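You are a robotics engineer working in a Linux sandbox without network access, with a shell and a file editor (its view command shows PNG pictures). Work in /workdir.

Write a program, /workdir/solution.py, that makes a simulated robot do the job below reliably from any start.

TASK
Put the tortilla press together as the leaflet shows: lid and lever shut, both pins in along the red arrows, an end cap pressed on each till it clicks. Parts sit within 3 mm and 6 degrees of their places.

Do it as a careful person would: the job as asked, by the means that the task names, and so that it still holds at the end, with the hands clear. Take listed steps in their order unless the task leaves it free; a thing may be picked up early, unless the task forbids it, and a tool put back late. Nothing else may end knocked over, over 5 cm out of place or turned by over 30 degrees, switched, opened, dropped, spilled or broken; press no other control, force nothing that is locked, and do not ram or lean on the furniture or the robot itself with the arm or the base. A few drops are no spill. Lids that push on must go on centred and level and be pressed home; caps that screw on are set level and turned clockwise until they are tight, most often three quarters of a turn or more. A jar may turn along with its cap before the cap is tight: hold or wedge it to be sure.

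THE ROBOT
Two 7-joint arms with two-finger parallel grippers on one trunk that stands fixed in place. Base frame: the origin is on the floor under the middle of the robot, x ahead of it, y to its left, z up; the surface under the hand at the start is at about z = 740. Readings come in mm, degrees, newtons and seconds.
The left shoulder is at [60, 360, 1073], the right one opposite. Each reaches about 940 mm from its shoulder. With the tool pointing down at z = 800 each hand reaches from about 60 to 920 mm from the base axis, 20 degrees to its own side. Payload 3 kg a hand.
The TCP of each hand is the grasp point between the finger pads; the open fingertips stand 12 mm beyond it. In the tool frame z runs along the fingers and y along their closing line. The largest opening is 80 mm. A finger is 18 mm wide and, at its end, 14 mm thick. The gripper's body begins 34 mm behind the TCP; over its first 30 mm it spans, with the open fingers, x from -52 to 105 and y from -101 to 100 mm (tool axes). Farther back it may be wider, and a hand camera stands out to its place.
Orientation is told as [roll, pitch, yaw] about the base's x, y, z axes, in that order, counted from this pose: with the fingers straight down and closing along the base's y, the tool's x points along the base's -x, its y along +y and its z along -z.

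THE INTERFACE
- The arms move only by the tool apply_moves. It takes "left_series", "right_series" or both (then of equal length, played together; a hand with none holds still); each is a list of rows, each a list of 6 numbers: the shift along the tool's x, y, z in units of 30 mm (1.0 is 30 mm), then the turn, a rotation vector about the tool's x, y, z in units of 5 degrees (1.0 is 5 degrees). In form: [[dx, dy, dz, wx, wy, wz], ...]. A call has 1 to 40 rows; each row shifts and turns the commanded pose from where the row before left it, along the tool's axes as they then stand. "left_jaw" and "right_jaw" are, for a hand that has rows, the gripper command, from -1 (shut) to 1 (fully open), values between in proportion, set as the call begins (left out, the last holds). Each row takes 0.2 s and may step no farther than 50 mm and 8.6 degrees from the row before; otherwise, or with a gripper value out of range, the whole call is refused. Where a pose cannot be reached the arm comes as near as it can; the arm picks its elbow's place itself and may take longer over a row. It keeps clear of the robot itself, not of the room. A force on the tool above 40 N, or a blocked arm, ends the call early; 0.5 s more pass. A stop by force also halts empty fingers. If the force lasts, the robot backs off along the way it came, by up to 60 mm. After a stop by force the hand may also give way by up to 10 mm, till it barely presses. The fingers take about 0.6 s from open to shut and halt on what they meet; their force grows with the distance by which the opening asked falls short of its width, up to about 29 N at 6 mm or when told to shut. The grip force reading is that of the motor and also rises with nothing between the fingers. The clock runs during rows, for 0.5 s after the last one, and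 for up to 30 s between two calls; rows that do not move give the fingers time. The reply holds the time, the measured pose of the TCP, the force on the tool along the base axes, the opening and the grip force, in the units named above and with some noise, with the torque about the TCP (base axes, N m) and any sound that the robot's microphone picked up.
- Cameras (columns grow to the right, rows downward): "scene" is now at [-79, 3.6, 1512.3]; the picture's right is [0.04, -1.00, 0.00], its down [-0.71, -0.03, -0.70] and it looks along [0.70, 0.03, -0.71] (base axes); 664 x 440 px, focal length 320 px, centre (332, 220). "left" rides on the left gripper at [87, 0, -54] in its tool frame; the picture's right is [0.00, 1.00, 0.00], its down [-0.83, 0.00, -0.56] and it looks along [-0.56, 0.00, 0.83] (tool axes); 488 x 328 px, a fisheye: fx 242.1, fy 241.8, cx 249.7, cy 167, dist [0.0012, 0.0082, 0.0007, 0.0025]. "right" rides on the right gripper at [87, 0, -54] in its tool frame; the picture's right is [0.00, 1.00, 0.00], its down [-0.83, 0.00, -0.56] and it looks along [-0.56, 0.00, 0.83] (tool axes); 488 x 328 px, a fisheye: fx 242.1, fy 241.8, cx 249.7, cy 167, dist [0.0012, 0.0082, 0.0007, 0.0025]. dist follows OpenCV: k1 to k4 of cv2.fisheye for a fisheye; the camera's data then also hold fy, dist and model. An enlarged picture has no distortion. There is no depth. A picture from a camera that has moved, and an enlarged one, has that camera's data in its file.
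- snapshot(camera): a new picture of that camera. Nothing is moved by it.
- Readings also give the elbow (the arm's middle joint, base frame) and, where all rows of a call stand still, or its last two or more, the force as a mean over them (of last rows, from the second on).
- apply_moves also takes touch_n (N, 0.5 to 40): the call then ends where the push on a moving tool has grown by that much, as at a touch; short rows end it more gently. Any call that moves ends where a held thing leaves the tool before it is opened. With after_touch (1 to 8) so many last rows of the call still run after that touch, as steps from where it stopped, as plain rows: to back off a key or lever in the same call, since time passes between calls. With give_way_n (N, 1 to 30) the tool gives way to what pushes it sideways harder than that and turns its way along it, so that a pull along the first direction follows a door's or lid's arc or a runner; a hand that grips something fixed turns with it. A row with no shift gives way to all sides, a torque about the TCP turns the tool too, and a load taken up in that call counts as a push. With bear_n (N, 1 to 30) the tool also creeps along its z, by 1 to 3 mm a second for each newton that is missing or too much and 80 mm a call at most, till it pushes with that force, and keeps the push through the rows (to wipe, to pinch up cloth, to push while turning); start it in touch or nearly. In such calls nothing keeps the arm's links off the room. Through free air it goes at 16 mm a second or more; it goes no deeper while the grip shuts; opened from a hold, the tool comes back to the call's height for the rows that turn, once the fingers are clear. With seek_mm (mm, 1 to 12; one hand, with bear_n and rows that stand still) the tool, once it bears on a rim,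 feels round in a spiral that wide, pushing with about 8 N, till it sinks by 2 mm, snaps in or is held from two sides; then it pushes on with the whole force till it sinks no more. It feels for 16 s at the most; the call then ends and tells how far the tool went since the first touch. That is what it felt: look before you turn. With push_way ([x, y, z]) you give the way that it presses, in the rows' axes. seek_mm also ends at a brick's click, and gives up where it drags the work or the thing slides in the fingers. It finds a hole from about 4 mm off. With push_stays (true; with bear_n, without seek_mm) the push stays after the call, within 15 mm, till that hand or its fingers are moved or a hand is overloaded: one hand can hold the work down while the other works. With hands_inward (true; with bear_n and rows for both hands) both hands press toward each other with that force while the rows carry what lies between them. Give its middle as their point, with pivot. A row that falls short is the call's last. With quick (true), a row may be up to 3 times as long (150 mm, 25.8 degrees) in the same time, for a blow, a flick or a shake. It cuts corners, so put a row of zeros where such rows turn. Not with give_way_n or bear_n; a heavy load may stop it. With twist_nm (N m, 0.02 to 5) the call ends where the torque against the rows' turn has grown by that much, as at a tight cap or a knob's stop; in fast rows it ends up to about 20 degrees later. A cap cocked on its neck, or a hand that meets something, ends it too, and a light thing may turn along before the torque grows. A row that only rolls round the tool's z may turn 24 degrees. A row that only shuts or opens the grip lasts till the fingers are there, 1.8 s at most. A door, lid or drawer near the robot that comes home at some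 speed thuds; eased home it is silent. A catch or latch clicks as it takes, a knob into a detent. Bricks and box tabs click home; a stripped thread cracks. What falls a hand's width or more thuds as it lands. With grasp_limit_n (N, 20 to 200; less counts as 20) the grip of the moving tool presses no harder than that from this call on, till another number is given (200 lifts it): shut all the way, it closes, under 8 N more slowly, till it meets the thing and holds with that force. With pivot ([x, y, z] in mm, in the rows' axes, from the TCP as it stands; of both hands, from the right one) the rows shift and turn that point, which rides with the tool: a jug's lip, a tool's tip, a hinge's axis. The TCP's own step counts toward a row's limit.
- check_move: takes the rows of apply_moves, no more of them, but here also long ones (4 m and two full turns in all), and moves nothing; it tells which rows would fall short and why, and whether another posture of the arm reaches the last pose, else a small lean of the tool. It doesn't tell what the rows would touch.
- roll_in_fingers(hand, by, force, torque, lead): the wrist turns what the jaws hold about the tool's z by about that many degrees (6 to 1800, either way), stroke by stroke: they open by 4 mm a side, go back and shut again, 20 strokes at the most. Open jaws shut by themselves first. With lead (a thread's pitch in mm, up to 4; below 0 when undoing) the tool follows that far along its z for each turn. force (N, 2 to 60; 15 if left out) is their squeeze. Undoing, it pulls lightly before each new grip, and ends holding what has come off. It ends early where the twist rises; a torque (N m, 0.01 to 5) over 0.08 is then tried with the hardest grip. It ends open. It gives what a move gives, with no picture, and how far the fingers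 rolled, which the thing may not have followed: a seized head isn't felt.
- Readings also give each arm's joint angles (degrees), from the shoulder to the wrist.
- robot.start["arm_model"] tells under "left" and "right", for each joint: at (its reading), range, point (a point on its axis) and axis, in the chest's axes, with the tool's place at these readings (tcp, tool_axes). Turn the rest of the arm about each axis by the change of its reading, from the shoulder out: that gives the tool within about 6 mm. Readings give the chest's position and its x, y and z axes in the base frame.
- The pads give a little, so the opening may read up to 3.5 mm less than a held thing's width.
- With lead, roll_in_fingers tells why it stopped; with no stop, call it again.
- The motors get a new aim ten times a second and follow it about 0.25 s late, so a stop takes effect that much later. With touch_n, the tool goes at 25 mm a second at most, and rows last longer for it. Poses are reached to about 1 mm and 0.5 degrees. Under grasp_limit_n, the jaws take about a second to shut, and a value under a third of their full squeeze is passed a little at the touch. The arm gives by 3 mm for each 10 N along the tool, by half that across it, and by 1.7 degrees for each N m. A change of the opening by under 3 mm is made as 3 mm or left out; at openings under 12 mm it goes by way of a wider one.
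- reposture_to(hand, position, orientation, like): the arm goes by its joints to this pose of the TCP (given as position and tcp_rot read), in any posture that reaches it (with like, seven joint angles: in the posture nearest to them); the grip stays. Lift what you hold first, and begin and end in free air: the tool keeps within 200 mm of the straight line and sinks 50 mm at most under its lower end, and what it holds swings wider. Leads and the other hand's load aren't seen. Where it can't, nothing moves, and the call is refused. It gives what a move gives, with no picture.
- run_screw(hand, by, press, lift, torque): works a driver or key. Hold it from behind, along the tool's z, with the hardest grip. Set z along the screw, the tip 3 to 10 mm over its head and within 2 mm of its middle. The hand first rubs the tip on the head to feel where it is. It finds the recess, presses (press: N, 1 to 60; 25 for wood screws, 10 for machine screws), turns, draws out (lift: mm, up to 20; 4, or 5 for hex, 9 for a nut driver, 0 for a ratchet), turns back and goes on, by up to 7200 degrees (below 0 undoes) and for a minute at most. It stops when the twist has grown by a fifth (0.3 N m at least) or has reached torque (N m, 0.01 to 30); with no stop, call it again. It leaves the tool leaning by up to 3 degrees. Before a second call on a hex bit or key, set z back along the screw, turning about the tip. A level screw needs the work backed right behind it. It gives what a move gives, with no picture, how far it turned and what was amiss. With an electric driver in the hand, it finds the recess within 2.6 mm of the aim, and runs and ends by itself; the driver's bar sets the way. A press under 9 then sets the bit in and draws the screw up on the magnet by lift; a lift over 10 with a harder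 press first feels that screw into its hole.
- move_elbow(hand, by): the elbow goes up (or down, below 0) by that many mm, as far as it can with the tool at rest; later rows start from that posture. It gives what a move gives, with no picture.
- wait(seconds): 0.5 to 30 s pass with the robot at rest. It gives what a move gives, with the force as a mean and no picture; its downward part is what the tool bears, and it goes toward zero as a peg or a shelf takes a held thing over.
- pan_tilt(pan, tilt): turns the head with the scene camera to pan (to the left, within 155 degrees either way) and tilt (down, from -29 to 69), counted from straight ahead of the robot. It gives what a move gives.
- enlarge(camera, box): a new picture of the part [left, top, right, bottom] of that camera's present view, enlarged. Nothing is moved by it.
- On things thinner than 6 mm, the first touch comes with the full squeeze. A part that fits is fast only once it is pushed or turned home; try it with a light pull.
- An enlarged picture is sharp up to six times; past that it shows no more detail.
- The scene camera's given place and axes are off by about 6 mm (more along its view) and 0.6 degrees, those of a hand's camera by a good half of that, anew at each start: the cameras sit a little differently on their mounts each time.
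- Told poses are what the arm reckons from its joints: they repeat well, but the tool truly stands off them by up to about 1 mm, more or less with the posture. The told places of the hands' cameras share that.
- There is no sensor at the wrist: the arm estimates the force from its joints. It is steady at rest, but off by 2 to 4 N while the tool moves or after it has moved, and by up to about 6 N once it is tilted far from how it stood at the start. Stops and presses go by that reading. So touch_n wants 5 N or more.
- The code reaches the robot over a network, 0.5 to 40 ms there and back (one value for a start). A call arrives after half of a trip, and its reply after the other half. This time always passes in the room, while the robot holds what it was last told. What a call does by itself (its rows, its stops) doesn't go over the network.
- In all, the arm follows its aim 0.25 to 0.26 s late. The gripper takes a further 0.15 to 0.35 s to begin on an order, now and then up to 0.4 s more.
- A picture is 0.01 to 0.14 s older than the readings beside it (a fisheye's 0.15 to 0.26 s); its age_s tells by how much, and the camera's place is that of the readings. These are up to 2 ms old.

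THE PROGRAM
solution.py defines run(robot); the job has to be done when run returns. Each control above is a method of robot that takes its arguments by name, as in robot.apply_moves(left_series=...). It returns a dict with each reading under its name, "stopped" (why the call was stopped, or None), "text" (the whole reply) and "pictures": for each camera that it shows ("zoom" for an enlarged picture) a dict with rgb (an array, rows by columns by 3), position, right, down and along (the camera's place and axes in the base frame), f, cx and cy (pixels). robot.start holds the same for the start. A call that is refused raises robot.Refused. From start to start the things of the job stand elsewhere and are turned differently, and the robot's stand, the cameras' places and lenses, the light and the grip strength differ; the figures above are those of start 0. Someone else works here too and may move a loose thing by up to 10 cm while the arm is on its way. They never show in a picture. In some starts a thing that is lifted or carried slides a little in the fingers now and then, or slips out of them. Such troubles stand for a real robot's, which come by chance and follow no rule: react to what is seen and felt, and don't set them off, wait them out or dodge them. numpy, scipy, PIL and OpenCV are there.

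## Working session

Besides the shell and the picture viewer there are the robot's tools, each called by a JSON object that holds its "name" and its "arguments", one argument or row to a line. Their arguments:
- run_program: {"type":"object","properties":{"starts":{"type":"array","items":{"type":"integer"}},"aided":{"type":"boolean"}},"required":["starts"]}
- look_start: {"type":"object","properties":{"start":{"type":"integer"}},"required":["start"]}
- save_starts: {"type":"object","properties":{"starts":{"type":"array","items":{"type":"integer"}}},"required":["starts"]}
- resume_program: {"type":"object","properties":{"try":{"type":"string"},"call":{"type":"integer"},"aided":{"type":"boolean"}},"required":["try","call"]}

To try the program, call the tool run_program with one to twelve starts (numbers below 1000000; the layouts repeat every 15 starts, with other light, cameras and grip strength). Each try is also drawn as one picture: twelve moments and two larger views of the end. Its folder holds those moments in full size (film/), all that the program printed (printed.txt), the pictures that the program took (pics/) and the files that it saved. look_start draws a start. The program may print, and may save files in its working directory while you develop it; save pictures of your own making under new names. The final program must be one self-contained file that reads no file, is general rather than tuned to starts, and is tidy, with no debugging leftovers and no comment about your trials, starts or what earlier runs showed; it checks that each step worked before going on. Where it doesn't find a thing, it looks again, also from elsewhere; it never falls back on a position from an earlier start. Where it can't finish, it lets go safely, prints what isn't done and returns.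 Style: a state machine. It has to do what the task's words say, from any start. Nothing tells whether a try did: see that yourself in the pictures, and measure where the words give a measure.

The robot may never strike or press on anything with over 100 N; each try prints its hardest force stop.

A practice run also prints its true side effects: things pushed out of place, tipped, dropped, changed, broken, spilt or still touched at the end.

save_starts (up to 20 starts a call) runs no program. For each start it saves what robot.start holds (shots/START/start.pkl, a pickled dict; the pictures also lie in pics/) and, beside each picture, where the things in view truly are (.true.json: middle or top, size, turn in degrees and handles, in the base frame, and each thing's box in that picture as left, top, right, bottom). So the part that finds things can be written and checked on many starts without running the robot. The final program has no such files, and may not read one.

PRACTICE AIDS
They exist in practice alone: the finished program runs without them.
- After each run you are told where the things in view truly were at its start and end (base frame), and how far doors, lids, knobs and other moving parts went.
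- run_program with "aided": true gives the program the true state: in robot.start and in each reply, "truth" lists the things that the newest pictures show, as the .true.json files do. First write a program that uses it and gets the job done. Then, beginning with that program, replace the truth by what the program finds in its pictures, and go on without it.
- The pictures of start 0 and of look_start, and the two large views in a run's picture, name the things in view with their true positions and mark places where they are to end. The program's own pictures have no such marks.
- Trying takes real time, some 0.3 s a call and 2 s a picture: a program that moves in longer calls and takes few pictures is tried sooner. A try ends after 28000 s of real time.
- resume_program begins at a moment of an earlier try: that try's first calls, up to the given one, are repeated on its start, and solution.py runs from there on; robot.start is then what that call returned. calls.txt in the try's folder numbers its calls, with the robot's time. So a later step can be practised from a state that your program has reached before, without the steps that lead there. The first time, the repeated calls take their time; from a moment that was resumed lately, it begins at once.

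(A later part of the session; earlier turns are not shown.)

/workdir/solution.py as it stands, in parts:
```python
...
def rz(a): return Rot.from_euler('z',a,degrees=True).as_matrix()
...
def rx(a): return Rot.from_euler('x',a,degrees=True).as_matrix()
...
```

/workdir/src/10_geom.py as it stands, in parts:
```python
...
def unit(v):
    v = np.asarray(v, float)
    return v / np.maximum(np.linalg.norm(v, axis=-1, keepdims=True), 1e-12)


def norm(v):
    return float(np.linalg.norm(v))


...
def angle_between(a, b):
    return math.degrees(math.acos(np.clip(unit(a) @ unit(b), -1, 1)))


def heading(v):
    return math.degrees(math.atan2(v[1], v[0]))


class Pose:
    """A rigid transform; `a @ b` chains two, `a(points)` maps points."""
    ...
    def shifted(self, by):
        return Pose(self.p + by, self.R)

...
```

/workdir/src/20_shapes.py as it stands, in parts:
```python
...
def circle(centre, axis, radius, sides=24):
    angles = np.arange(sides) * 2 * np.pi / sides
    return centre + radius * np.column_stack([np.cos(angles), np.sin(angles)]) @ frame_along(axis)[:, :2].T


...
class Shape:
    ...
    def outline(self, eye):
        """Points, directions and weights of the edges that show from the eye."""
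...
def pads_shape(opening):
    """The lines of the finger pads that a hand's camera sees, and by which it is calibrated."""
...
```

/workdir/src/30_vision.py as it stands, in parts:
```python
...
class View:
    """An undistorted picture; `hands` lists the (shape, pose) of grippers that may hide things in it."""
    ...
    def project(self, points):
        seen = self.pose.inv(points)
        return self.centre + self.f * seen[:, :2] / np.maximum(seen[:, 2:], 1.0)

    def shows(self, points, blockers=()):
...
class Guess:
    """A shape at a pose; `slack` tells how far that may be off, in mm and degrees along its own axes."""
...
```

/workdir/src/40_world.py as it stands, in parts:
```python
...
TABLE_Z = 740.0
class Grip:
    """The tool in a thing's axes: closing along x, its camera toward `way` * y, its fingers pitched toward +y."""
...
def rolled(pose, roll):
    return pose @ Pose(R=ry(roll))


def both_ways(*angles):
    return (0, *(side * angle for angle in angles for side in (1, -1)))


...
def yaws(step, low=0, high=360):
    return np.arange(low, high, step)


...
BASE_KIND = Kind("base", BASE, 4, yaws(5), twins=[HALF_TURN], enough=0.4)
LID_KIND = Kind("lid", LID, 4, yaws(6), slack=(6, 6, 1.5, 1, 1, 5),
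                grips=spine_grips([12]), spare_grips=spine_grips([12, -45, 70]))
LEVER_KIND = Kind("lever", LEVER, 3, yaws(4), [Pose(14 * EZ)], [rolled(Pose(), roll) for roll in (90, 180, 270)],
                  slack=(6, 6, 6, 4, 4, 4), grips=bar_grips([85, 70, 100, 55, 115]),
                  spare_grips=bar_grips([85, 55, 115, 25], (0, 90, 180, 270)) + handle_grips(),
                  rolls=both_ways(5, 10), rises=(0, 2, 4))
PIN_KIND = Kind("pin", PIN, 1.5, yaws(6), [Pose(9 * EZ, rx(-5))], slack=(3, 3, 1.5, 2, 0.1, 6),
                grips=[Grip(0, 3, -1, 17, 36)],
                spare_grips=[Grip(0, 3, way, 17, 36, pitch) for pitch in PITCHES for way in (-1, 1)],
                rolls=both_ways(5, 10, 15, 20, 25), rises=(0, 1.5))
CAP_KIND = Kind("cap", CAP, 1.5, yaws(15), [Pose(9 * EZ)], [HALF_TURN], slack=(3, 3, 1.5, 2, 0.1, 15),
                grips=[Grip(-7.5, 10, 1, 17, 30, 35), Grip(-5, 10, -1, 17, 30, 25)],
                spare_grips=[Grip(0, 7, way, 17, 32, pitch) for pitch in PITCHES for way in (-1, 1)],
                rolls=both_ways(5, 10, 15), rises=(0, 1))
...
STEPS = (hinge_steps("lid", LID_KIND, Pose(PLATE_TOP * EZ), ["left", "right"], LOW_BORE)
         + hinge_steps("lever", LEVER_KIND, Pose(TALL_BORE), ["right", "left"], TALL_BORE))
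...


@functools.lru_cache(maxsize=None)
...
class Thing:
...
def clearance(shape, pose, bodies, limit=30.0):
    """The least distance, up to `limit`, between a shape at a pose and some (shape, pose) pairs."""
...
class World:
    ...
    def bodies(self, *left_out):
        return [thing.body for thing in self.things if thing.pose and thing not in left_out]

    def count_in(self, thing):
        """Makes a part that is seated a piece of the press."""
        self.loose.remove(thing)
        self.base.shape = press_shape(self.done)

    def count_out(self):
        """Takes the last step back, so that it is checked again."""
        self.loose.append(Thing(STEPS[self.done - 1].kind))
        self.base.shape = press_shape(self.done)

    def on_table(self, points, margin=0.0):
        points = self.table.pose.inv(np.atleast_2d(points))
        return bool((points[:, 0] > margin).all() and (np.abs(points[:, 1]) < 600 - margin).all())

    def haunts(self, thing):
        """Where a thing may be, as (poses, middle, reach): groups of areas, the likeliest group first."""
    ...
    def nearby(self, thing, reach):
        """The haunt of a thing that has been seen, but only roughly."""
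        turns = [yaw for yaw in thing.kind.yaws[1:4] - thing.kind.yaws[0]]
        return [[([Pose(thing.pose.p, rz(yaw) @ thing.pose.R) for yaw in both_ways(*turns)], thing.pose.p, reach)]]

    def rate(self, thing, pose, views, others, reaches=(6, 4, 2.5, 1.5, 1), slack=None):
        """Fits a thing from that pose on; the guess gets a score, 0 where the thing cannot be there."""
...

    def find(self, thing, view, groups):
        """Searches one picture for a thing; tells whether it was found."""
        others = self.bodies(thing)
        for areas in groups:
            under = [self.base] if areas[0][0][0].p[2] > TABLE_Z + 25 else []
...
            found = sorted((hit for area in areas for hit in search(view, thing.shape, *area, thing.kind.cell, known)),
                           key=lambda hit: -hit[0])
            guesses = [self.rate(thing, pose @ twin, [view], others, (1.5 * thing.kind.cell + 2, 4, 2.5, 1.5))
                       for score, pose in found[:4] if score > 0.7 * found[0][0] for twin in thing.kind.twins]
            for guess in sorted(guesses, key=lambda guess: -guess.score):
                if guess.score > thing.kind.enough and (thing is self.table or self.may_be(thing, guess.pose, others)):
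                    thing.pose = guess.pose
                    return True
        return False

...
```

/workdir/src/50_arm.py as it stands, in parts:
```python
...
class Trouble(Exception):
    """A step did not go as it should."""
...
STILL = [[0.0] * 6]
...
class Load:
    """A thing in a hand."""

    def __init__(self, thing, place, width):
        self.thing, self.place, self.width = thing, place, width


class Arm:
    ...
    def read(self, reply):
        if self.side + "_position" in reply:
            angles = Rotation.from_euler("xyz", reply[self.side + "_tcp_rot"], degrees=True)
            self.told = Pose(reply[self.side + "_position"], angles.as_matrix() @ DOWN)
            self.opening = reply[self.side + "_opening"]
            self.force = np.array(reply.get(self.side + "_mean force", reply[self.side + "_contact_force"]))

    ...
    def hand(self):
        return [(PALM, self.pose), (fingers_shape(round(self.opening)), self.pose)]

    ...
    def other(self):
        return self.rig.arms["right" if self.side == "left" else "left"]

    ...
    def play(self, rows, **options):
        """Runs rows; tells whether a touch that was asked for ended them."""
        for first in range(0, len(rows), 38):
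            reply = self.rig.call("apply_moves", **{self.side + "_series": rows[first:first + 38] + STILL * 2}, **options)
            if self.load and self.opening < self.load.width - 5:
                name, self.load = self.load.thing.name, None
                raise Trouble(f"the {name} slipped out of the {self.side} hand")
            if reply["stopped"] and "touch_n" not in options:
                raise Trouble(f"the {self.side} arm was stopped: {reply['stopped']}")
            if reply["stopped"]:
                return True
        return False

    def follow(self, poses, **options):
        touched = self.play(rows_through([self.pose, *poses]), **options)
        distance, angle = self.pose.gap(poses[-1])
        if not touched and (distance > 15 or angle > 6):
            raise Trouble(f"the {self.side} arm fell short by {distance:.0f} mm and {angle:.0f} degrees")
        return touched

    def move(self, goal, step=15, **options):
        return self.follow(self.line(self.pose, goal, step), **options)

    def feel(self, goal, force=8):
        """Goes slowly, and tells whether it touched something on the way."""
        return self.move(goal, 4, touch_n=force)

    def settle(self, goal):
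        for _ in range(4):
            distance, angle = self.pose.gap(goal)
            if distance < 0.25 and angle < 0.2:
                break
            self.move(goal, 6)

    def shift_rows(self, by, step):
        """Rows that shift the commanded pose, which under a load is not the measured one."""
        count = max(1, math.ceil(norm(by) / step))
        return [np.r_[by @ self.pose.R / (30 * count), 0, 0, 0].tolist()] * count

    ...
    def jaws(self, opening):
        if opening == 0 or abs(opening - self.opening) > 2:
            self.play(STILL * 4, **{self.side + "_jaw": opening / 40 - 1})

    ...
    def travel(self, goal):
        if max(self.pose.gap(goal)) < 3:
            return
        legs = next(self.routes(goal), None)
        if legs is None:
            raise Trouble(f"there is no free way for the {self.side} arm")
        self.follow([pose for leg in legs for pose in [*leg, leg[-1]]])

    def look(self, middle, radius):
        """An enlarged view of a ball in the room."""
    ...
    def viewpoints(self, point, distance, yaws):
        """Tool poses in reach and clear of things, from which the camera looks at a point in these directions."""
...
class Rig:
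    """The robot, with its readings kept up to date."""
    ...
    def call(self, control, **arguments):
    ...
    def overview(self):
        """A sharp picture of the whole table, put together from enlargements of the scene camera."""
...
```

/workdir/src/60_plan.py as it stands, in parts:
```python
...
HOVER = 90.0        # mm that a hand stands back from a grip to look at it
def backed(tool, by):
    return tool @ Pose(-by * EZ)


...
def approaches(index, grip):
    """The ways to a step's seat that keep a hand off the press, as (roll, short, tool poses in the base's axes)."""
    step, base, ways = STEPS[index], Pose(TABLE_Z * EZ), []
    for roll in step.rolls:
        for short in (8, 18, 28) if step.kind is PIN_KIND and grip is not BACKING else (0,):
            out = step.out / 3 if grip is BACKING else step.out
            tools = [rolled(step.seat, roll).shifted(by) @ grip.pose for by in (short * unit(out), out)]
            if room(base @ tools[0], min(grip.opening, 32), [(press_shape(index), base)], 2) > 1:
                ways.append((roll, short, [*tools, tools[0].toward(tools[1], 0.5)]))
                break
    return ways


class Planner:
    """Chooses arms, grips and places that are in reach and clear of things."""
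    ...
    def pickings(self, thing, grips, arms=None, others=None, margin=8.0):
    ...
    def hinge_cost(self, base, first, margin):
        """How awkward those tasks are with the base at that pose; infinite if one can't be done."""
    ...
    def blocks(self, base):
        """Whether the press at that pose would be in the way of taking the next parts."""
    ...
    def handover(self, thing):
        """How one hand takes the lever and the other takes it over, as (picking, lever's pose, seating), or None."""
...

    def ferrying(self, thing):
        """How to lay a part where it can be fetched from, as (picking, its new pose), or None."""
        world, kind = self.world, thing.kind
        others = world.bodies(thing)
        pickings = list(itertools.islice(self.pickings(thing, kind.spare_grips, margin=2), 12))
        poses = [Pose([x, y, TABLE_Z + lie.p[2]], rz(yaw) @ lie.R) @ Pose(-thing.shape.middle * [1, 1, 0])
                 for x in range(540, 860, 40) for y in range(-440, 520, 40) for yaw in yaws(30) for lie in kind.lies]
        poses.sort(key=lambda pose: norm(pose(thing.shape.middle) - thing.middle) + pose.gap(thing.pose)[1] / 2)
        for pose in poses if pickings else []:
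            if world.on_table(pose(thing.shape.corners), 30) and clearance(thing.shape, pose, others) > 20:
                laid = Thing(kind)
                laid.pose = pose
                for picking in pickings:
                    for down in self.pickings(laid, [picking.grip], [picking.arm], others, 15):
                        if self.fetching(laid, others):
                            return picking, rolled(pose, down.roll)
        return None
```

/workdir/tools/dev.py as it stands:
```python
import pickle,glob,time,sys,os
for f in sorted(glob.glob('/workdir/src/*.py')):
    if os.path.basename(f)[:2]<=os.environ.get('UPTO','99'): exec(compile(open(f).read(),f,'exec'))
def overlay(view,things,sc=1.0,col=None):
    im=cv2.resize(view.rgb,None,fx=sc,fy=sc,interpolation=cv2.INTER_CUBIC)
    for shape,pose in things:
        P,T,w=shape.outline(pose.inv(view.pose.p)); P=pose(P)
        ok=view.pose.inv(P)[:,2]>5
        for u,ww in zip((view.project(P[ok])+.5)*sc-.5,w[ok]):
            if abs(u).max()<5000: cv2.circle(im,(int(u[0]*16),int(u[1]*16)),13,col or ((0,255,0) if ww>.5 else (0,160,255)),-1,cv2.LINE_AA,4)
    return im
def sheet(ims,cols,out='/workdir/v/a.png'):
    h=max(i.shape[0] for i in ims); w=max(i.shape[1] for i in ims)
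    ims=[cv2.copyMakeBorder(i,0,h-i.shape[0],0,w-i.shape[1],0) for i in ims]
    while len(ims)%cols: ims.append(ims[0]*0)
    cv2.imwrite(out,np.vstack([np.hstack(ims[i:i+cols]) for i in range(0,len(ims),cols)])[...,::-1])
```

```bash
cd /workdir && cat > src/70_skills.py <<'E'


# ---------------------------------------------------------------- looking and handling

IN_HAND = {LID_KIND: (0.5, 6, 4, 5, 0.5, 0.4), LEVER_KIND: (0.5, 6, 4, 5, 1, 0.5), PIN_KIND: (0.5, 4, 2, 5, 0.1, 1),
           CAP_KIND: (0.5, 3, 3, 4, 0.1, 2)}       # how far a part may lie from its grip, in mm and degrees
NEARLY_KNOWN = (2, 2, 0.7, 0.03, 0.03, 0.5)


class Skills:
    """What the states are made of: each skill does its bit or raises Trouble."""

    def __init__(self, robot):
        self.world = World()
        self.rig = Rig(robot, self.world)
        self.arms = self.rig.arms
        self.planner = Planner(self.world, self.arms)

    def arm_near(self, point):
        return self.arms["left" if point[1] > 40 else "right"]

    def make_way(self, arm):
        arm.other.travel(arm.other.park)

    def sight(self, arm, point, distance, radius, way=None):
        """A view of a point along about that heading, or else along the arm."""
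        way = heading(point - arm.shoulder) if way is None else way
        tool = next(arm.viewpoints(point, distance, way + np.array(both_ways(*range(20, 181, 20)))), None)
        if tool is None:
            raise Trouble(f"the {arm.side} hand has no place to look from")
        arm.travel(tool)
        return arm.look(point, radius)

    def locate(self, arm, thing, way=None):
        """Finds a thing again from nearby; gives the view."""
        self.make_way(arm)
        radius = thing.shape.radius + 35
        view = self.sight(arm, thing.middle, 130 + radius, radius, way)
        if not self.world.find(thing, view, self.world.nearby(thing, 30)):
            raise Trouble(f"the {thing.name} is not where it was seen")
        self.refit(thing, [view])
        return view

    def refit(self, thing, views):
        """Makes a thing's pose exact; the last view has to bear it out."""
        others = self.world.bodies(thing)
        guess = self.world.rate(thing, thing.pose, views, others, (4, 2.5, 1.5, 1))
        guess = self.world.rate(thing, guess.pose, views[-1:], others, (1.5, 1), np.minimum(thing.kind.slack, 0.5))
        if guess.score < thing.kind.enough:
            raise Trouble(f"the {thing.name} is not where it was seen")
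        thing.pose = guess.pose

    def calibrate_camera(self, arm):
        """Finds how a hand's camera sits, from the base seen from three sides and from the finger pads."""
        base = self.world.base
        arm.camera.pose = Pose()
        self.make_way(arm)
        way, views = heading(base.middle - arm.shoulder), []
        for distance, turned in ((400, 15), (270, -5), (300, -45)):
            views.append(self.sight(arm, base.middle, distance, 150, way + turned * arm.sign))
            if not self.world.find(base, views[-1], self.world.nearby(base, 45 if len(views) == 1 else 8)):
                raise Trouble("the base is not where it was seen")
        guesses, others = [Guess(base.shape, base.pose, (5, 5, 1, 0.1, 0.1, 3), list(views))], self.world.bodies(base)
        fit(views, guesses, others, [arm.camera], (8, 6, 4, 2.5, 1.5, 1))
        for opening, places, radius in ((30, [0], 34), (80, [44, -44], 20)):
            arm.jaws(opening)
            close = [arm.look(arm.pose([0, y, 3]), radius) for y in places]
            for view in close:
                view.hands = []
            guesses.append(Guess(pads_shape(arm.opening), arm.pose, [0.01] * 6, close))
        fit(views, guesses, others, [arm.camera], (4, 2.5, 1.5, 1, 0.6))
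        if min(guess.support for guess in guesses) < 0.5:
            raise Trouble(f"the {arm.side} camera could not be calibrated")
        base.pose = guesses[0].pose

    def correct_scene_camera(self, view):
        """Shifts the scene camera so that it sees the base where the hands have seen it."""
        base, camera = self.world.base, self.rig.scene
        seen = Thing(BASE_KIND)
        seen.pose = base.pose
        if self.world.find(seen, view, self.world.nearby(seen, 45), [base]):
            camera.pose = view.told.inv @ view.pose.shifted(base.pose.p - seen.pose.p)
            fit([view], [Guess(base.shape, base.pose, [0.01] * 6)], cameras=[camera], reaches=(4, 2.5, 1.5))

    def take(self, picking, views=()):
        """Grips a thing, looking at it on the way down."""
        arm, thing, grip, views = picking.arm, picking.thing, picking.grip, list(views)
        self.make_way(arm)
        arm.jaws(grip.opening)
        arm.travel(backed(picking.tool, HOVER))
        for back in (30, 20):
            views.append(arm.look(thing.middle, thing.shape.radius + 15))
            self.refit(thing, views)
            picking = next(self.planner.pickings(thing, [grip], [arm], margin=2), picking)
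            if arm.feel(backed(picking.tool, back)):
                raise Trouble(f"something is in the way of the {thing.name}")
        arm.settle(backed(picking.tool, 20))
        if arm.feel(picking.tool) and arm.pose.gap(picking.tool)[0] > 2.5:
            raise Trouble(f"something is in the way of the {thing.name}")
        arm.settle(picking.tool)
        self.grip(arm, thing, arm.pose.inv @ rolled(thing.pose, picking.roll), grip)

    def grip(self, arm, thing, place, grip):
        arm.jaws(0)
        if abs(arm.opening - grip.width) > 3:
            raise Trouble(f"the {arm.side} hand missed the {thing.name}")
        thing.pose, arm.load = None, Load(thing, place, grip)

    def lift(self, arm):
        if arm.feel(arm.pose.shifted(25 * EZ), 14):
            raise Trouble(f"the {arm.load.thing.name} is caught on something")

    def let_go(self, arm, opening=None):
        load, arm.load = arm.load, None
        load.thing.pose = arm.pose @ load.place
        arm.jaws(opening or load.grip.opening)

    def back_off(self, arm):
        arm.move(backed(arm.pose, 20), 5)
        arm.move(backed(arm.pose, 30).shifted(10 * EZ))

    def lay(self, arm, pose):
        """Puts what a hand holds down on the table, at that pose."""
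        tool = pose @ arm.load.place.inv
        arm.travel(tool.shifted(45 * EZ))
        arm.feel(tool.shifted(-4 * EZ), 6)
        self.let_go(arm)
        self.back_off(arm)

    def see_load(self, arm, view):
        """Finds how the part lies in the hand."""
        load = arm.load
        thing, others, best = load.thing, self.world.bodies(), None
        shifts = itertools.product(both_ways(6, 12), both_ways(5), both_ways(10, 20))
        for y, z, pitch in shifts:
            start = arm.pose @ load.place @ Pose([0, y, z] + load.grip.pose.p, rx(pitch)) @ Pose(-load.grip.pose.p)
            guess = self.world.rate(thing, start, [view], others, (3, 2, 1.2, 0.8), IN_HAND[thing.kind])
            best = guess if best is None or guess.support > best.support else best
            if best.support > 0.6:
                break
        if best.support < 0.4:
            raise Trouble(f"the {thing.name} has shifted in the hand")
        load.place = arm.pose.inv @ best.pose

    def see_base(self, arm, view, slack=NEARLY_KNOWN):
        """Corrects the pose of the base, as far as it shows in a close view."""
        base = self.world.base
        others = self.world.bodies(base) + ([(arm.load.thing.shape, arm.pose @ arm.load.place)] if arm.load else [])
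        guess = self.world.rate(base, base.pose, [view], others, (4, 2.5, 1.5, 1), slack)
        if guess.shown > 60:
            if guess.support < 0.35:
                raise Trouble("the base is not where it was seen")
            base.pose = guess.pose

    def look_at_work(self, arm, step):
        """Sees the hinge and the part in the hand in one picture."""
        base = self.world.base
        if step.kind in (PIN_KIND, CAP_KIND):
            hole = base.pose(step.hole + 24 * unit(step.out))
            view = arm.look((hole + arm.pose.p) / 2, norm(hole - arm.pose.p) / 2 + 35)
        else:
            view = arm.look(arm.pose([35, 0, 25]), 120)
        if arm.load:
            self.see_load(arm, view)
        self.see_base(arm, view)

    def line_up(self, arm, step, where):
        """Brings the part in the hand to a pose in the base's axes, till the camera shows it there."""
        for _ in range(5):
            goal = self.world.base.pose @ where @ arm.load.place.inv
            if arm.pose.gap(goal)[0] > 5 and arm.feel(goal):
                raise Trouble(f"the {arm.load.thing.name} has met something")
            arm.settle(goal)
            self.look_at_work(arm, step)
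            distance, angle = (arm.pose @ arm.load.place).gap(self.world.base.pose @ where)
            if distance < 0.6 and angle < 1.0:
                return
        raise Trouble(f"the {arm.load.thing.name} could not be lined up")

    def bring(self, seating, step):
        """Carries the part in the hand to above the way into its seat, and looks."""
        arm = seating.arm
        arm.travel(self.world.base.pose @ seating.seat.shifted(1.2 * step.out + 35 * EZ) @ arm.load.place.inv)
        self.look_at_work(arm, step)

    def short_of(self, arm, step):
        """How far the part in the hand still is from its seat, along the way in."""
        return (self.world.base.pose.inv((arm.pose @ arm.load.place).p) - step.seat.p) @ unit(step.out)

    def set_fingertips(self, index, grip, out, others):
        """Puts shut fingertips against the end of a pin or cap that is `out` mm from its seat, and pushes it home."""
        step, base = STEPS[index], self.world.base
        seating = self.planner.seating(index, base.pose, others, [grip])
        if seating is None:
            raise Trouble(f"the {step.name} is out of reach")
        arm = seating.arm

        def tool(by):
            return base.pose @ seating.seat.shifted(by * unit(step.out)) @ grip.pose

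        arm.jaws(0)
        arm.travel(backed(tool(out + 6), 55))
        self.see_base(arm, arm.look(base.pose(step.hole), 70))
        if arm.feel(tool(out + 6)):
            raise Trouble(f"something is in the way of the {step.name}")
        arm.settle(tool(out + 6))
        arm.feel(tool(0), 10)
        return arm

    def press_together(self, arms, way):
        """Both hands press toward each other till the cap clicks, then ease off; tells whether it did."""
        self.rig.sounds.clear()
        ways = {arm.side: way * arm.sign * -1 for arm in arms}

        def shift(by, step):
            self.rig.call("apply_moves", **{arm.side + "_series": arm.shift_rows(by * ways[arm.side], step) + STILL * 3
                                            for arm in arms})

        def force():
            return min(-arm.force @ ways[arm.side] for arm in arms)

        pressed = 0.0
        while not self.rig.sounds and force() < 30 and pressed < 26:
            shift(1.5, 0.75)
            pressed += 1.5
        while pressed > 0 and force() > 3:
            ease = min(pressed, 0.5 * force())
            shift(-ease, 1.5)
            pressed -= ease
        return bool(self.rig.sounds)
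E
cat > src/80_job.py <<'E'


# ---------------------------------------------------------------- the state machine

MOST_TROUBLES = 14


class Job(Skills):
    """Each state is a method that returns the next state, or None at the end."""

    def __init__(self, robot):
        super().__init__(robot)
        self.calibrated = self.corrected = False
        self.placed_for = None      # the hinge for which the base was last slid into place
        self.part = self.seating = self.view = None
        self.clicked = False
        self.troubles = 0

    @property
    def step(self):
        return STEPS[self.world.done]

    def run(self):
        state = self.survey
        while state:
            try:
                state = state()
            except Trouble as trouble:
                print(f"Trouble: {trouble}.")
                self.troubles += 1
                if state == self.give_up:
                    break
                state = self.recover if self.troubles <= MOST_TROUBLES else self.give_up
        left = [step.name for step in STEPS[self.world.done:]]
        print("Not done: " + ", ".join(left) + "." if left else "The press is put together.")

    def survey(self):
        """Finds all things with the scene camera."""
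        world = self.world
        for arm in self.arms.values():
            arm.travel(arm.park)
        view = self.rig.overview()
        if self.calibrated and not self.corrected:
            self.correct_scene_camera(view)
            self.corrected = True
        if not world.find(world.table, view, world.haunts(world.table)) and world.table.pose is None:
            raise Trouble("the table was not found")
        things = [thing for thing in world.things if not self.holder(thing)]
        for thing in things:
            thing.pose = None
        for thing in things:
            world.find(thing, view, world.haunts(thing))
        return self.look_around if self.missing() else self.calibrate

    def holder(self, thing):
        return next((arm for arm in self.arms.values() if arm.load and arm.load.thing is thing), None)

    def missing(self):
        return [thing for thing in (self.world.base, *self.world.loose) if thing.pose is None and not self.holder(thing)]

    def look_around(self):
        """Searches the table with the hands' cameras for what the scene camera did not find."""
        world = self.world
        for y, x in itertools.product((90, 270, 450, -90, -270, -450), (90, 270)):
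            point = np.array([world.table.pose.p[0] + x, world.table.pose.p[1] + y, TABLE_Z])
            arm = self.arm_near(point)
            if self.missing():
                self.make_way(arm)
                view = self.sight(arm, point, 330, 200)
                for thing in self.missing():
                    world.find(thing, view, [[(lies, point, 100) for lies, _, _ in areas[:2]]
                                             for areas in world.haunts(thing)])
        if world.base.pose is None:
            raise Trouble("the base was not found")
        return self.calibrate

    def calibrate(self):
        if self.calibrated:
            return self.resume
        for arm in self.arms.values():
            self.calibrate_camera(arm)
        self.calibrated = True
        return self.survey

    def resume(self):
        """Goes on after a survey: with the part in the hand if there is one, else with a look at its seat."""
        world = self.world
        arm = next((arm for arm in self.arms.values() if arm.load), None)
        self.locate(arm.other if arm else self.arm_near(world.base.middle), world.base)
        if arm:
            seatings = self.planner.seatings(world.done, world.base.pose, world.bodies(world.base), [arm.load.grip])
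            self.seating = next((seating for seating in seatings if seating.arm is arm), None)
            arm.load.tries += 1
            if self.seating and arm.load.tries < 2 and self.planner.hinge_cost(world.base.pose, world.done, 2) < math.inf:
                self.make_way(arm)
                return self.fitting()
            self.lay(arm, self.planner.free_place(arm))
            return self.survey
        return self.check if self.troubles else self.plan

    def plan(self):
        """Chooses what comes next for the present step."""
        world, planner = self.world, self.planner
        cost = planner.hinge_cost(world.base.pose, world.done, 2)
        awkward = cost > 25 or planner.blocks(world.base.pose)
        if cost == math.inf or (awkward and world.done % 3 == 0 and self.placed_for != world.done):
            return self.move_base
        parts = world.parts(self.step.kind)
        if not parts:
            raise Trouble(f"no {self.step.kind.name} was found")
        self.part = next((part for part in parts if planner.fetching(part)), parts[0])
        return self.fetch

    def move_base(self):
        """Slides the base to where both hands can work on the present hinge."""
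        world, base = self.world, self.world.base
        sliding = self.planner.sliding()
        again, self.placed_for = self.placed_for == world.done, world.done
        if sliding is None:
            raise Trouble("there is no place for the base where the hands can work")
        self.troubles += again
        picking, track = sliding
        arm = picking.arm
        self.take(picking)
        arm.follow([pose @ arm.load.place.inv for pose in track])
        arm.settle(track[-1] @ arm.load.place.inv)
        self.let_go(arm)
        self.back_off(arm)
        self.locate(arm, base)
        if world.done % 3:
            world.count_out()
            return self.check
        return self.plan

    def fetch(self):
        """Takes the part so that it can be fitted, or else leads to a state that makes this possible."""
        world, part, step = self.world, self.part, self.step
        fetching = self.planner.fetching(part)
        arm = fetching[0].arm if fetching else self.arm_near(part.middle)
        if step.kind in (LID_KIND, LEVER_KIND):
            self.locate(arm, world.base)
        along = heading(part.pose.R[:, 1] * np.sign(part.pose.R[:, 1] @ (part.middle - arm.shoulder + 300 * EX)))
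        self.view = self.locate(arm, part, along if step.kind is CAP_KIND else None)
        fetching = self.planner.fetching(part)
        if fetching is None:
            return self.hand_over if step.kind is LEVER_KIND and self.planner.handover(part) else self.ferry
        picking, self.seating = fetching
        self.take(picking, [self.view] * (picking.arm is arm))
        self.lift(picking.arm)
        return self.fitting()

    def fitting(self):
        return {PIN_KIND: self.insert_pin, CAP_KIND: self.put_cap}.get(self.step.kind, self.set_down)

    def hand_over(self):
        """Turns a lever that lies on its side upright, by passing it from one hand to the other."""
        picking, pose, self.seating = self.planner.handover(self.part)
        giver, taker, grip = picking.arm, self.seating.arm, self.seating.grip
        self.take(picking, [self.view])
        self.lift(giver)
        giver.travel(pose @ giver.load.place.inv)
        giver.settle(pose @ giver.load.place.inv)
        self.see_load(giver, giver.look(giver.pose.p, 120))
        self.part.pose = giver.pose @ giver.load.place
        taker.jaws(44)
        taker.travel(backed(self.part.pose @ grip.pose, 110))
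        for back in (45, 0):
            self.refit(self.part, [taker.look(self.part.middle, 120)])
            if taker.feel(backed(self.part.pose @ grip.pose, back)):
                raise Trouble("the hands could not pass the lever")
        taker.settle(self.part.pose @ grip.pose)
        self.grip(taker, self.part, taker.pose.inv @ self.part.pose, grip)
        giver.load = None
        giver.jaws(44)
        giver.move(backed(giver.pose, 110), 10)
        self.make_way(taker)
        return self.set_down

    def ferry(self):
        """Lays a part that is out of reach, or lies awkwardly, where it can be fetched."""
        ferrying = self.planner.ferrying(self.part)
        if ferrying is None:
            raise Trouble(f"the {self.part.name} is out of reach")
        picking, pose = ferrying
        self.troubles += 1
        self.take(picking)
        self.lift(picking.arm)
        self.lay(picking.arm, rolled(pose, 0))
        return self.plan

    def set_down(self):
        """Lowers the lid or the lever, with its knuckle between the ears."""
        step, seating, arm = self.step, self.seating, self.seating.arm
        self.bring(seating, step)
        for aside in (0, 0, 1.2, -1.2):
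            seat = seating.seat.shifted(aside * EX)
            self.line_up(arm, step, seat.shifted(step.out))
            arm.feel(self.world.base.pose @ seat.shifted(-2 * EZ) @ arm.load.place.inv)
            if self.short_of(arm, step) < 2:
                self.let_go(arm)
                self.back_off(arm)
                return self.check
            arm.move(self.world.base.pose @ seat.shifted(step.out) @ arm.load.place.inv, 5)
        raise Trouble(f"the {step.name} does not go between the ears")

    def insert_pin(self):
        """Slides the pin in along the red arrow, as far as the fingers can hold it."""
        step, seating, arm = self.step, self.seating, self.seating.arm
        way = unit(step.out)
        self.bring(seating, step)
        for _ in range(3):
            self.line_up(arm, step, seating.seat.shifted(step.out))
            for short in (42, seating.short):
                arm.feel(self.world.base.pose @ seating.seat.shifted(short * way) @ arm.load.place.inv, 7)
                self.look_at_work(arm, step)
                if self.short_of(arm, step) > short + 4:
                    break
            else:
                self.let_go(arm, 28)
                self.back_off(arm)
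                return self.push_pin
            arm.shift(self.world.base.pose.R @ way * (norm(step.out) - self.short_of(arm, step)), 4)
        raise Trouble("the pin does not go in")

    def push_pin(self):
        """Pushes the pin home with the fingertips."""
        world, step = self.world, self.step
        out = (world.base.pose.inv(self.part.pose.p) - step.seat.p) @ unit(step.out)
        arm = self.set_fingertips(world.done, BACKING, out, world.bodies(world.base, self.part))
        self.part.pose = world.base.pose @ step.seat
        self.withdraw(arm, step)
        return self.check

    def withdraw(self, arm, step):
        arm.shift(self.world.base.pose.R @ unit(step.out) * 5, 3)
        self.back_off(arm)

    def put_cap(self):
        """Slides the cap onto the pin and presses it till it clicks, while the other hand backs the pin's head."""
        world, step, seating, arm = self.world, self.step, self.seating, self.seating.arm
        self.bring(seating, step)
        self.set_fingertips(world.done - 1, BACKING, 4, world.bodies(world.base))
        self.line_up(arm, step, seating.seat.shifted(step.out))
        arm.feel(world.base.pose @ seating.seat @ arm.load.place.inv, 10)
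        if self.short_of(arm, step) > 6:
            arm.shift(world.base.pose.R @ unit(step.out) * 14, 4)
            raise Trouble("the cap does not go onto the pin")
        self.clicked = self.press_together(self.arms.values(), -world.base.pose.R[:, 0])
        self.let_go(arm, 26)
        self.withdraw(arm.other, STEPS[world.done - 1])
        self.withdraw(arm, step)
        return self.check

    def press_cap(self):
        """Presses a cap that is on its pin, but has not clicked, with the fingertips."""
        world, step = self.world, self.step
        others = world.bodies(world.base, self.part)
        self.troubles += 1
        backer = self.set_fingertips(world.done - 1, BACKING, 12, others)
        presser = self.set_fingertips(world.done, PRESSING, 12, others)
        self.clicked = self.press_together(self.arms.values(), -world.base.pose.R[:, 0])
        self.withdraw(backer, STEPS[world.done - 1])
        self.withdraw(presser, step)
        return self.check

    def check(self):
        """Looks whether the part of the present step is in its seat, and leads on accordingly."""
        world, step = self.world, self.step
        off = self.measure(step)
        if off is None:
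            return self.plan
        along, across, angle = off
        print(f"The {step.name} is {along:.1f} mm out, {across:.1f} mm aside and {angle:.1f} degrees off.")
        if across > 1.8 or angle > 4:
            self.troubles += 1
            return self.plan
        if step.kind is PIN_KIND and along > 1.5:
            self.troubles += 1
            return self.push_pin
        if step.kind is CAP_KIND and (along > 2 or not self.clicked):
            return self.press_cap
        if along > 2:
            self.troubles += 1
            return self.plan
        world.count_in(self.part)
        self.clicked = False
        return self.plan if world.loose else self.finish

    def measure(self, step):
        """Finds a part at its seat; gives how far it is out and aside (mm) and turned (degrees), or None."""
        world, base = self.world, self.world.base
        arm = self.arms[step.sides[0]]
        self.make_way(arm)
        small = step.kind in (PIN_KIND, CAP_KIND)
        point = base.pose(step.hole * ([1, 1, 1] if small else [1, 0.5, 1]))
        views = [self.sight(arm, point, 170 if small else 250, 75 if small else 140, base.pose.yaw + 90 + turned)
                 for turned in (25, -25)]
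        candidates = [thing for thing in world.loose if thing.kind is step.kind]
        part = min(candidates, key=lambda thing: norm(thing.middle - point) if thing.pose else 100)
        others, best = world.bodies(base, part), None
        for out in np.arange(0, norm(step.out) - 5, 7) if small else (0,):
            guesses = [Guess(base.shape, base.pose, NEARLY_KNOWN),
                       Guess(part.shape, base.pose @ step.seat.shifted(out * unit(step.out)), AT_SEAT[step.kind])]
            fit(views, guesses, others, reaches=(4, 2.5, 1.5, 1))
            best = guesses if best is None or guesses[1].support > best[1].support else best
            if best[1].support > 0.65:
                break
        if best[0].support < 0.35:
            raise Trouble("the base is not where it was seen")
        base.pose = best[0].pose
        if best[1].support < 0.45:
            if part.pose and norm(part.middle - point) < 100:
                part.pose = None
            return None
        self.part, part.pose = part, best[1].pose
        seen = base.pose.inv @ part.pose
        off = seen(step.seat.inv(step.hole) * (not small)) - (step.seat.p if small else step.hole)
        along = off @ unit(step.out)
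        angle = angle_between(seen.R[:, 1], step.seat.R[:, 1]) if small else step.seat.gap(seen)[1]
        return along, norm(off - along * unit(step.out)), angle

    def recover(self):
        """Gets the hands clear without dropping anything, then starts over from a survey."""
        self.get_clear()
        if self.world.done % 3 and not any(arm.load for arm in self.arms.values()):
            self.world.count_out()
        return self.survey

    def get_clear(self):
        for arm in self.arms.values():
            if arm.load and arm.load.thing is self.world.base:
                self.let_go(arm)
            if arm.pose.p[2] < TABLE_Z + 110:
                if not arm.load:
                    arm.jaws(max(arm.opening + 10, 26) if arm.opening > 3 else arm.opening)
                if arm.feel(arm.pose.shifted(50 * EZ), 12) and arm.load:
                    self.let_go(arm)
                    arm.feel(backed(arm.pose, 50), 12)

    def give_up(self):
        self.get_clear()
        for arm in self.arms.values():
            if arm.load:
                self.lay(arm, self.planner.free_place(arm))
        return self.finish

    def finish(self):
        for arm in self.arms.values():
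            arm.travel(arm.park)
        return None


def run(robot):
    Job(robot).run()
E
python3 - <<'E'
p='src/40_world.py'; s=open(p).read()
s=s.replace('''BACKING = Grip(-19.3, 6, -1, 0, 0, 25)      # shut fingertips against the head of a pin
''','''BACKING = Grip(-19.3, 6, -1, 0, 0, 25)      # shut fingertips against the head of a pin
PRESSING = Grip(-22.3, 5, 1, 0, 0, 35)      # and against the end of a cap
''')
s=s.replace('''    def find(self, thing, view, groups):
        """Searches one picture for a thing; tells whether it was found."""
        others = self.bodies(thing)
''','''    def find(self, thing, view, groups, left_out=()):
        """Searches one picture for a thing; tells whether it was found."""
        others = self.bodies(thing, *left_out)
''').replace("known = self.bodies(thing, *self.rests, *under)","known = self.bodies(thing, *left_out, *self.rests, *under)")
s=s.replace("turns = [yaw for yaw in thing.kind.yaws[1:4] - thing.kind.yaws[0]]","turns = thing.kind.yaws[1:4] - thing.kind.yaws[0]")
open(p,'w').write(s)
p='src/50_arm.py'; s=open(p).read()
s=s.replace('''    def __init__(self, thing, place, width):
        self.thing, self.place, self.width = thing, place, width
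''','''    def __init__(self, thing, place, grip):
        self.thing, self.place, self.grip = thing, place, grip
        self.tries = 0
''').replace("if self.load and self.opening < self.load.width - 5:","if self.load and self.opening < 3:")
open(p,'w').write(s)
p='src/70_skills.py'; s=open(p).read()
s=s.replace('''NEARLY_KNOWN = (''','''AT_SEAT = {LID_KIND: (3, 3, 2, 1.5, 1.5, 3), LEVER_KIND: (3, 3, 2, 1.5, 2, 3), PIN_KIND: (1, 5, 1, 1, 0.1, 1),
           CAP_KIND: (1, 5, 1, 1.5, 0.1, 1.5)}       # and from its seat
NEARLY_KNOWN = (''')
s=s.replace("ways = {arm.side: way * arm.sign * -1 for arm in arms}","ways = {arm.side: -arm.sign * way for arm in arms}")
open(p,'w').write(s)
p='src/60_plan.py'; s=open(p).read()
old=s[s.index('    def ferrying('):]
new='''    def places(self, thing, near):
        """Free places on the table for a part, as things lying there, the nearest to a pose first."""
        world, kind = self.world, thing.kind
        others, middle = world.bodies(thing), thing.shape.middle
        poses = [Pose([x, y, TABLE_Z + lie.p[2]], rz(yaw) @ lie.R) @ Pose(-middle * [1, 1, 0])
                 for x in range(580, 860, 40) for y in range(-440, 520, 40) for yaw in yaws(30) for lie in kind.lies]
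        poses.sort(key=lambda pose: norm(pose(middle) - near(middle)) + angle_between(pose.R[:, 1], near.R[:, 1]) / 2)
        for pose in poses:
            if world.on_table(pose(thing.shape.corners), 45) and clearance(thing.shape, pose, others) > 20:
                laid = Thing(kind)
                laid.pose = pose
                yield laid

    def laying(self, arm, thing, grip, near):
        """A pose at which a hand can lay a part down and from which it can be fetched, or None."""
        others = self.world.bodies(thing)
        for laid in self.places(thing, near):
            down = next(self.pickings(laid, [grip], [arm], others, 20), None)
            if down and any(self.pickings(laid, laid.kind.grips[:10], others=others, margin=20)):
                return rolled(laid.pose, down.roll)
        return None

    def free_place(self, arm):
        pose = self.laying(arm, arm.load.thing, arm.load.grip, arm.pose @ arm.load.place)
        if pose is None:
            raise Trouble(f"there is no free place for the {arm.load.thing.name}")
        return pose

    def ferrying(self, thing):
        """How to lay a part where it can be fetched from, as (picking, its new pose), or None."""
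        for picking in itertools.islice(self.pickings(thing, thing.kind.spare_grips, margin=1), 3):
            pose = self.laying(picking.arm, thing, picking.grip, thing.pose)
            if pose:
                return picking, pose
        return None
'''
s=s.replace(old,new)
s=s.replace("inserting","inserting").replace("for short in (8, 18, 28) if step.kind is PIN_KIND and grip is not BACKING else (0,):\n            out = step.out / 3 if grip is BACKING else step.out","for short in (8, 18, 28) if step.kind is PIN_KIND and grip.width else (0,):\n            out = step.out if grip.width else 20 * unit(step.out)")
open(p,'w').write(s)
E
cat > tools/hooks.py <<'E'


# ---- dev hooks (not part of the final program)
import time as _t, pickle as _pk, os as _os
_LOG=open('log.txt','w'); _N=[0]; _T0=_t.time(); _JOB=[None]
def _log(*a): print('%5.0f'%(_t.time()-_T0),*a,file=_LOG,flush=True)
def _overlay(view,things):
    im=view.rgb.copy()
    for shape,pose in things:
        P,T,w=shape.outline(pose.inv(view.pose.p)); P=pose(P); ok=view.shows(P)
        for u,ww in zip(view.project(P[ok]),w[ok]): cv2.circle(im,(int(u[0]*16),int(u[1]*16)),13,(0,255,0) if ww>.5 else (0,160,255),-1,cv2.LINE_AA,4)
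    return im
_VIEWS=[]
_view_init=View.__init__
def _vi(self,picture,camera,hands=()):
    _view_init(self,picture,camera,hands); self.n=len(_VIEWS); self.last={}; self.picture=picture; _VIEWS.append(self)
View.__init__=_vi
_fit=fit
def _name(shape):
    for k in ('BASE','LID','LEVER','PIN','CAP','PIN_REST','CAP_REST','LEVER_REST','TABLE','LEAFLET'):
        if globals()[k] is shape: return k
    return 'PRESS' if len(shape.solids)>10 else 'pads'
def fit(views,guesses,blockers=(),cameras=(),reaches=(6,4,2.5,1.5,1)):
    before=[g.pose for g in guesses]
    _fit(views,guesses,blockers,cameras,reaches)
    for g in guesses:
        for v in g.views or views:
            v.last.setdefault(_name(g.shape),[]).append((g.support,g.shape,g.pose))
    if views[0].camera is not _JOB[0].rig.scene:
        _log('   fit v%s'%[v.n for v in views],' '.join('%s %.2f %dmm d(%.1f,%.1f)'%(_name(g.shape),g.support,g.shown,*b.gap(g.pose)) for g,b in zip(guesses,before)))
def _wrap(cls,name,after=None):
    f=getattr(cls,name)
    def g(self,*a,**k):
        if after is None: _log(name.upper(),'done',self.world.done,'call',_N[0])
        r=f(self,*a,**k)
        if after: after(self,r,*a,**k)
        return r
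    g.__name__=name; setattr(cls,name,g)
for _n in 'survey look_around calibrate resume plan move_base fetch hand_over ferry set_down insert_pin push_pin put_cap press_cap check recover give_up finish'.split(): _wrap(Job,_n)
_wrap(Arm,'feel',lambda s,r,goal,*a: _log('  feel',s.side,goal,'touch' if r else '','e',np.round(s.pose.p-goal.p,1),'F',s.force))
_wrap(Arm,'travel',lambda s,r,goal: goal is s.park or _log('  travel',s.side,goal,'e',np.round(s.pose.p-goal.p,1)))
_wrap(Arm,'jaws',lambda s,r,o: _log('  jaws',s.side,o,s.opening))
_wrap(Skills,'see_load',lambda s,r,arm,v: _log('  load',arm.load.grip.pose.inv.inv@arm.load.place))
_TRUTH={}
def _err(thing,pose):
    c=[t for k,t in _TRUTH.items() if k[0].endswith(thing.name)]
    if not c or pose is None: return ''
    m=pose(thing.kind.shape.middle); t=min(c,key=lambda t:norm(np.array(t['centre'])-m))
    return 'truth-est %s'%np.round(np.array(t['centre'])-m,1)
_wrap(Skills,'refit',lambda s,r,thing,v: _log('  at',thing.name,thing.pose,_err(thing,thing.pose)))
_call=Rig.call
def _c(self,control,**a):
    r=_call(self,control,**a); _N[0]+=1
    if r.get('truth') and control in ('enlarge','snapshot'):
        for n in {t['name'] for t in r['truth']}:
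            for k in [k for k in _TRUTH if k[0]==n]: del _TRUTH[k]
        for i,t in enumerate(r['truth']): _TRUTH[t['name'],i]=t
    odd={k:v for k,v in r.items() if not k.startswith(('left_','right_','chest','head','text','truth','pictures','clock')) and v}
    if odd: _log('  !',odd)
    if 'left_series' in a and 'right_series' in a: _log('  both',*[(x.pose.p.round(1),x.force,x.opening) for x in self.arms.values()])
    return r
Rig.call=_c
_print=print
def print(*a,**k):
    _print(*a,**k)
    if 'file' not in k: _log('>>',*a)
def run(robot):
    job=_JOB[0]=Job(robot)
    try: job.run()
    finally:
        _os.makedirs('views',exist_ok=True)
        for v in _VIEWS:
            th=[]
            for k,l in v.last.items(): th+=[(s,p) for _,s,p in ([l[-1]] if v.camera is not job.rig.scene else sorted(l,key=lambda x:-x[0])[:1])]
            cv2.imwrite('views/%d.jpg'%v.n,_overlay(v,th)[...,::-1],[1,92])
        _pk.dump([dict(picture=v.picture,camera=(v.camera.pose.p,v.camera.pose.R),hands=[(p.p,p.R) for _,p in v.hands],last={k:[(a,p.p,p.R) for a,_,p in l] for k,l in v.last.items()}) for v in _VIEWS],open('views.pkl','wb'))
        _log('END calls',_N[0])
E
cat > tools/build.sh <<'E'
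#!/bin/bash
cd /workdir; cat src/*.py > solution.py; [ "$1" = final ] || cat tools/hooks.py $@ >> solution.py; python3 -c "exec(open('solution.py').read())" && wc -l solution.py
E
cat > tools/views.py <<'E'
import cv2,sys,numpy as np,glob
d=glob.glob('/workdir/runs/%03d_*'%int(sys.argv[1]))[0]; cols=int(sys.argv[2]); sc=float(sys.argv[3])
ims=[]
for n in sys.argv[4:]:
    im=cv2.imread('%s/views/%s.jpg'%(d,n)); im=cv2.resize(im,None,fx=sc,fy=sc,interpolation=cv2.INTER_AREA); cv2.putText(im,n,(4,18),0,.6,(0,255,255),2); ims.append(im)
h=max(i.shape[0] for i in ims); w=max(i.shape[1] for i in ims)
ims=[cv2.copyMakeBorder(i,0,h-i.shape[0],0,w-i.shape[1],0) for i in ims]
while len(ims)%cols: ims.append(ims[0]*0)
cv2.imwrite('/workdir/v/a.png',np.vstack([np.hstack(ims[i:i+cols]) for i in range(0,len(ims),cols)]))
E
chmod +x tools/build.sh; sed -i 's/^MOST_TROUBLES = 14/MOST_TROUBLES = 1/' src/80_job.py; tools/build.sh
```

```text
1941 solution.py
```

{"name": "run_program", "arguments": {
  "starts": [0],
  "aided": true
}}

```text
start 0: the program ran to its end; ended at 497 s after 331 calls; force stops 0; side effects: none; picture: runs/015_start0/film.png
truly, at the start (base frame, mm): press base middle [773.0, 83.0, 776.0], turned -74.0 degrees; press lid middle [771.0, 356.0, 753.0], turned -139.0 degrees; press lever middle [582.0, -324.0, 756.0], turned -156.0 degrees; hinge pin middle [781.0, -113.0, 770.0], turned 17.0 degrees; hinge pin middle [847.0, -92.0, 770.0], turned 17.0 degrees; end cap middle [574.0, 327.0, 769.0], turned 169.0 degrees; end cap middle [563.0, 269.0, 769.0], turned 169.0 degrees; cap rest middle [569.0, 298.0, 751.0], turned -101.0 degrees; lever rest middle [667.0, -282.0, 751.0], turned -123.0 degrees; pin rest middle [814.0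, -105.0, 755.0], turned -73.0 degrees
truly, at the end (base frame, mm): press base middle [664.0, 61.0, 776.0], turned -100.0 degrees; press lid middle [680.0, 58.0, 781.0], turned -100.0 degrees; press lever middle [582.0, -324.0, 756.0], turned -156.0 degrees; hinge pin middle [762.0, 44.0, 782.0], turned -10.0 degrees; hinge pin middle [848.0, -91.0, 770.0], turned 18.0 degrees; end cap middle [574.0, 328.0, 769.0], turned 169.0 degrees; end cap middle [790.0, 159.0, 749.0], turned -34.0 degrees; cap rest middle [569.0, 298.0, 751.0], turned -101.0 degrees; lever rest middle [667.0, -282.0, 751.0], turned -123.0 degrees
The lid is 0.9 mm out, 0.7 mm aside and 0.2 degrees off.
The pin of the lid is -0.1 mm out, 0.4 mm aside and 0.2 degrees off.
Trouble: the cap does not go onto the pin.
Trouble: the cap could not be lined up.
Not done: cap of the lid, lever, pin of the lever, cap of the lever.
```

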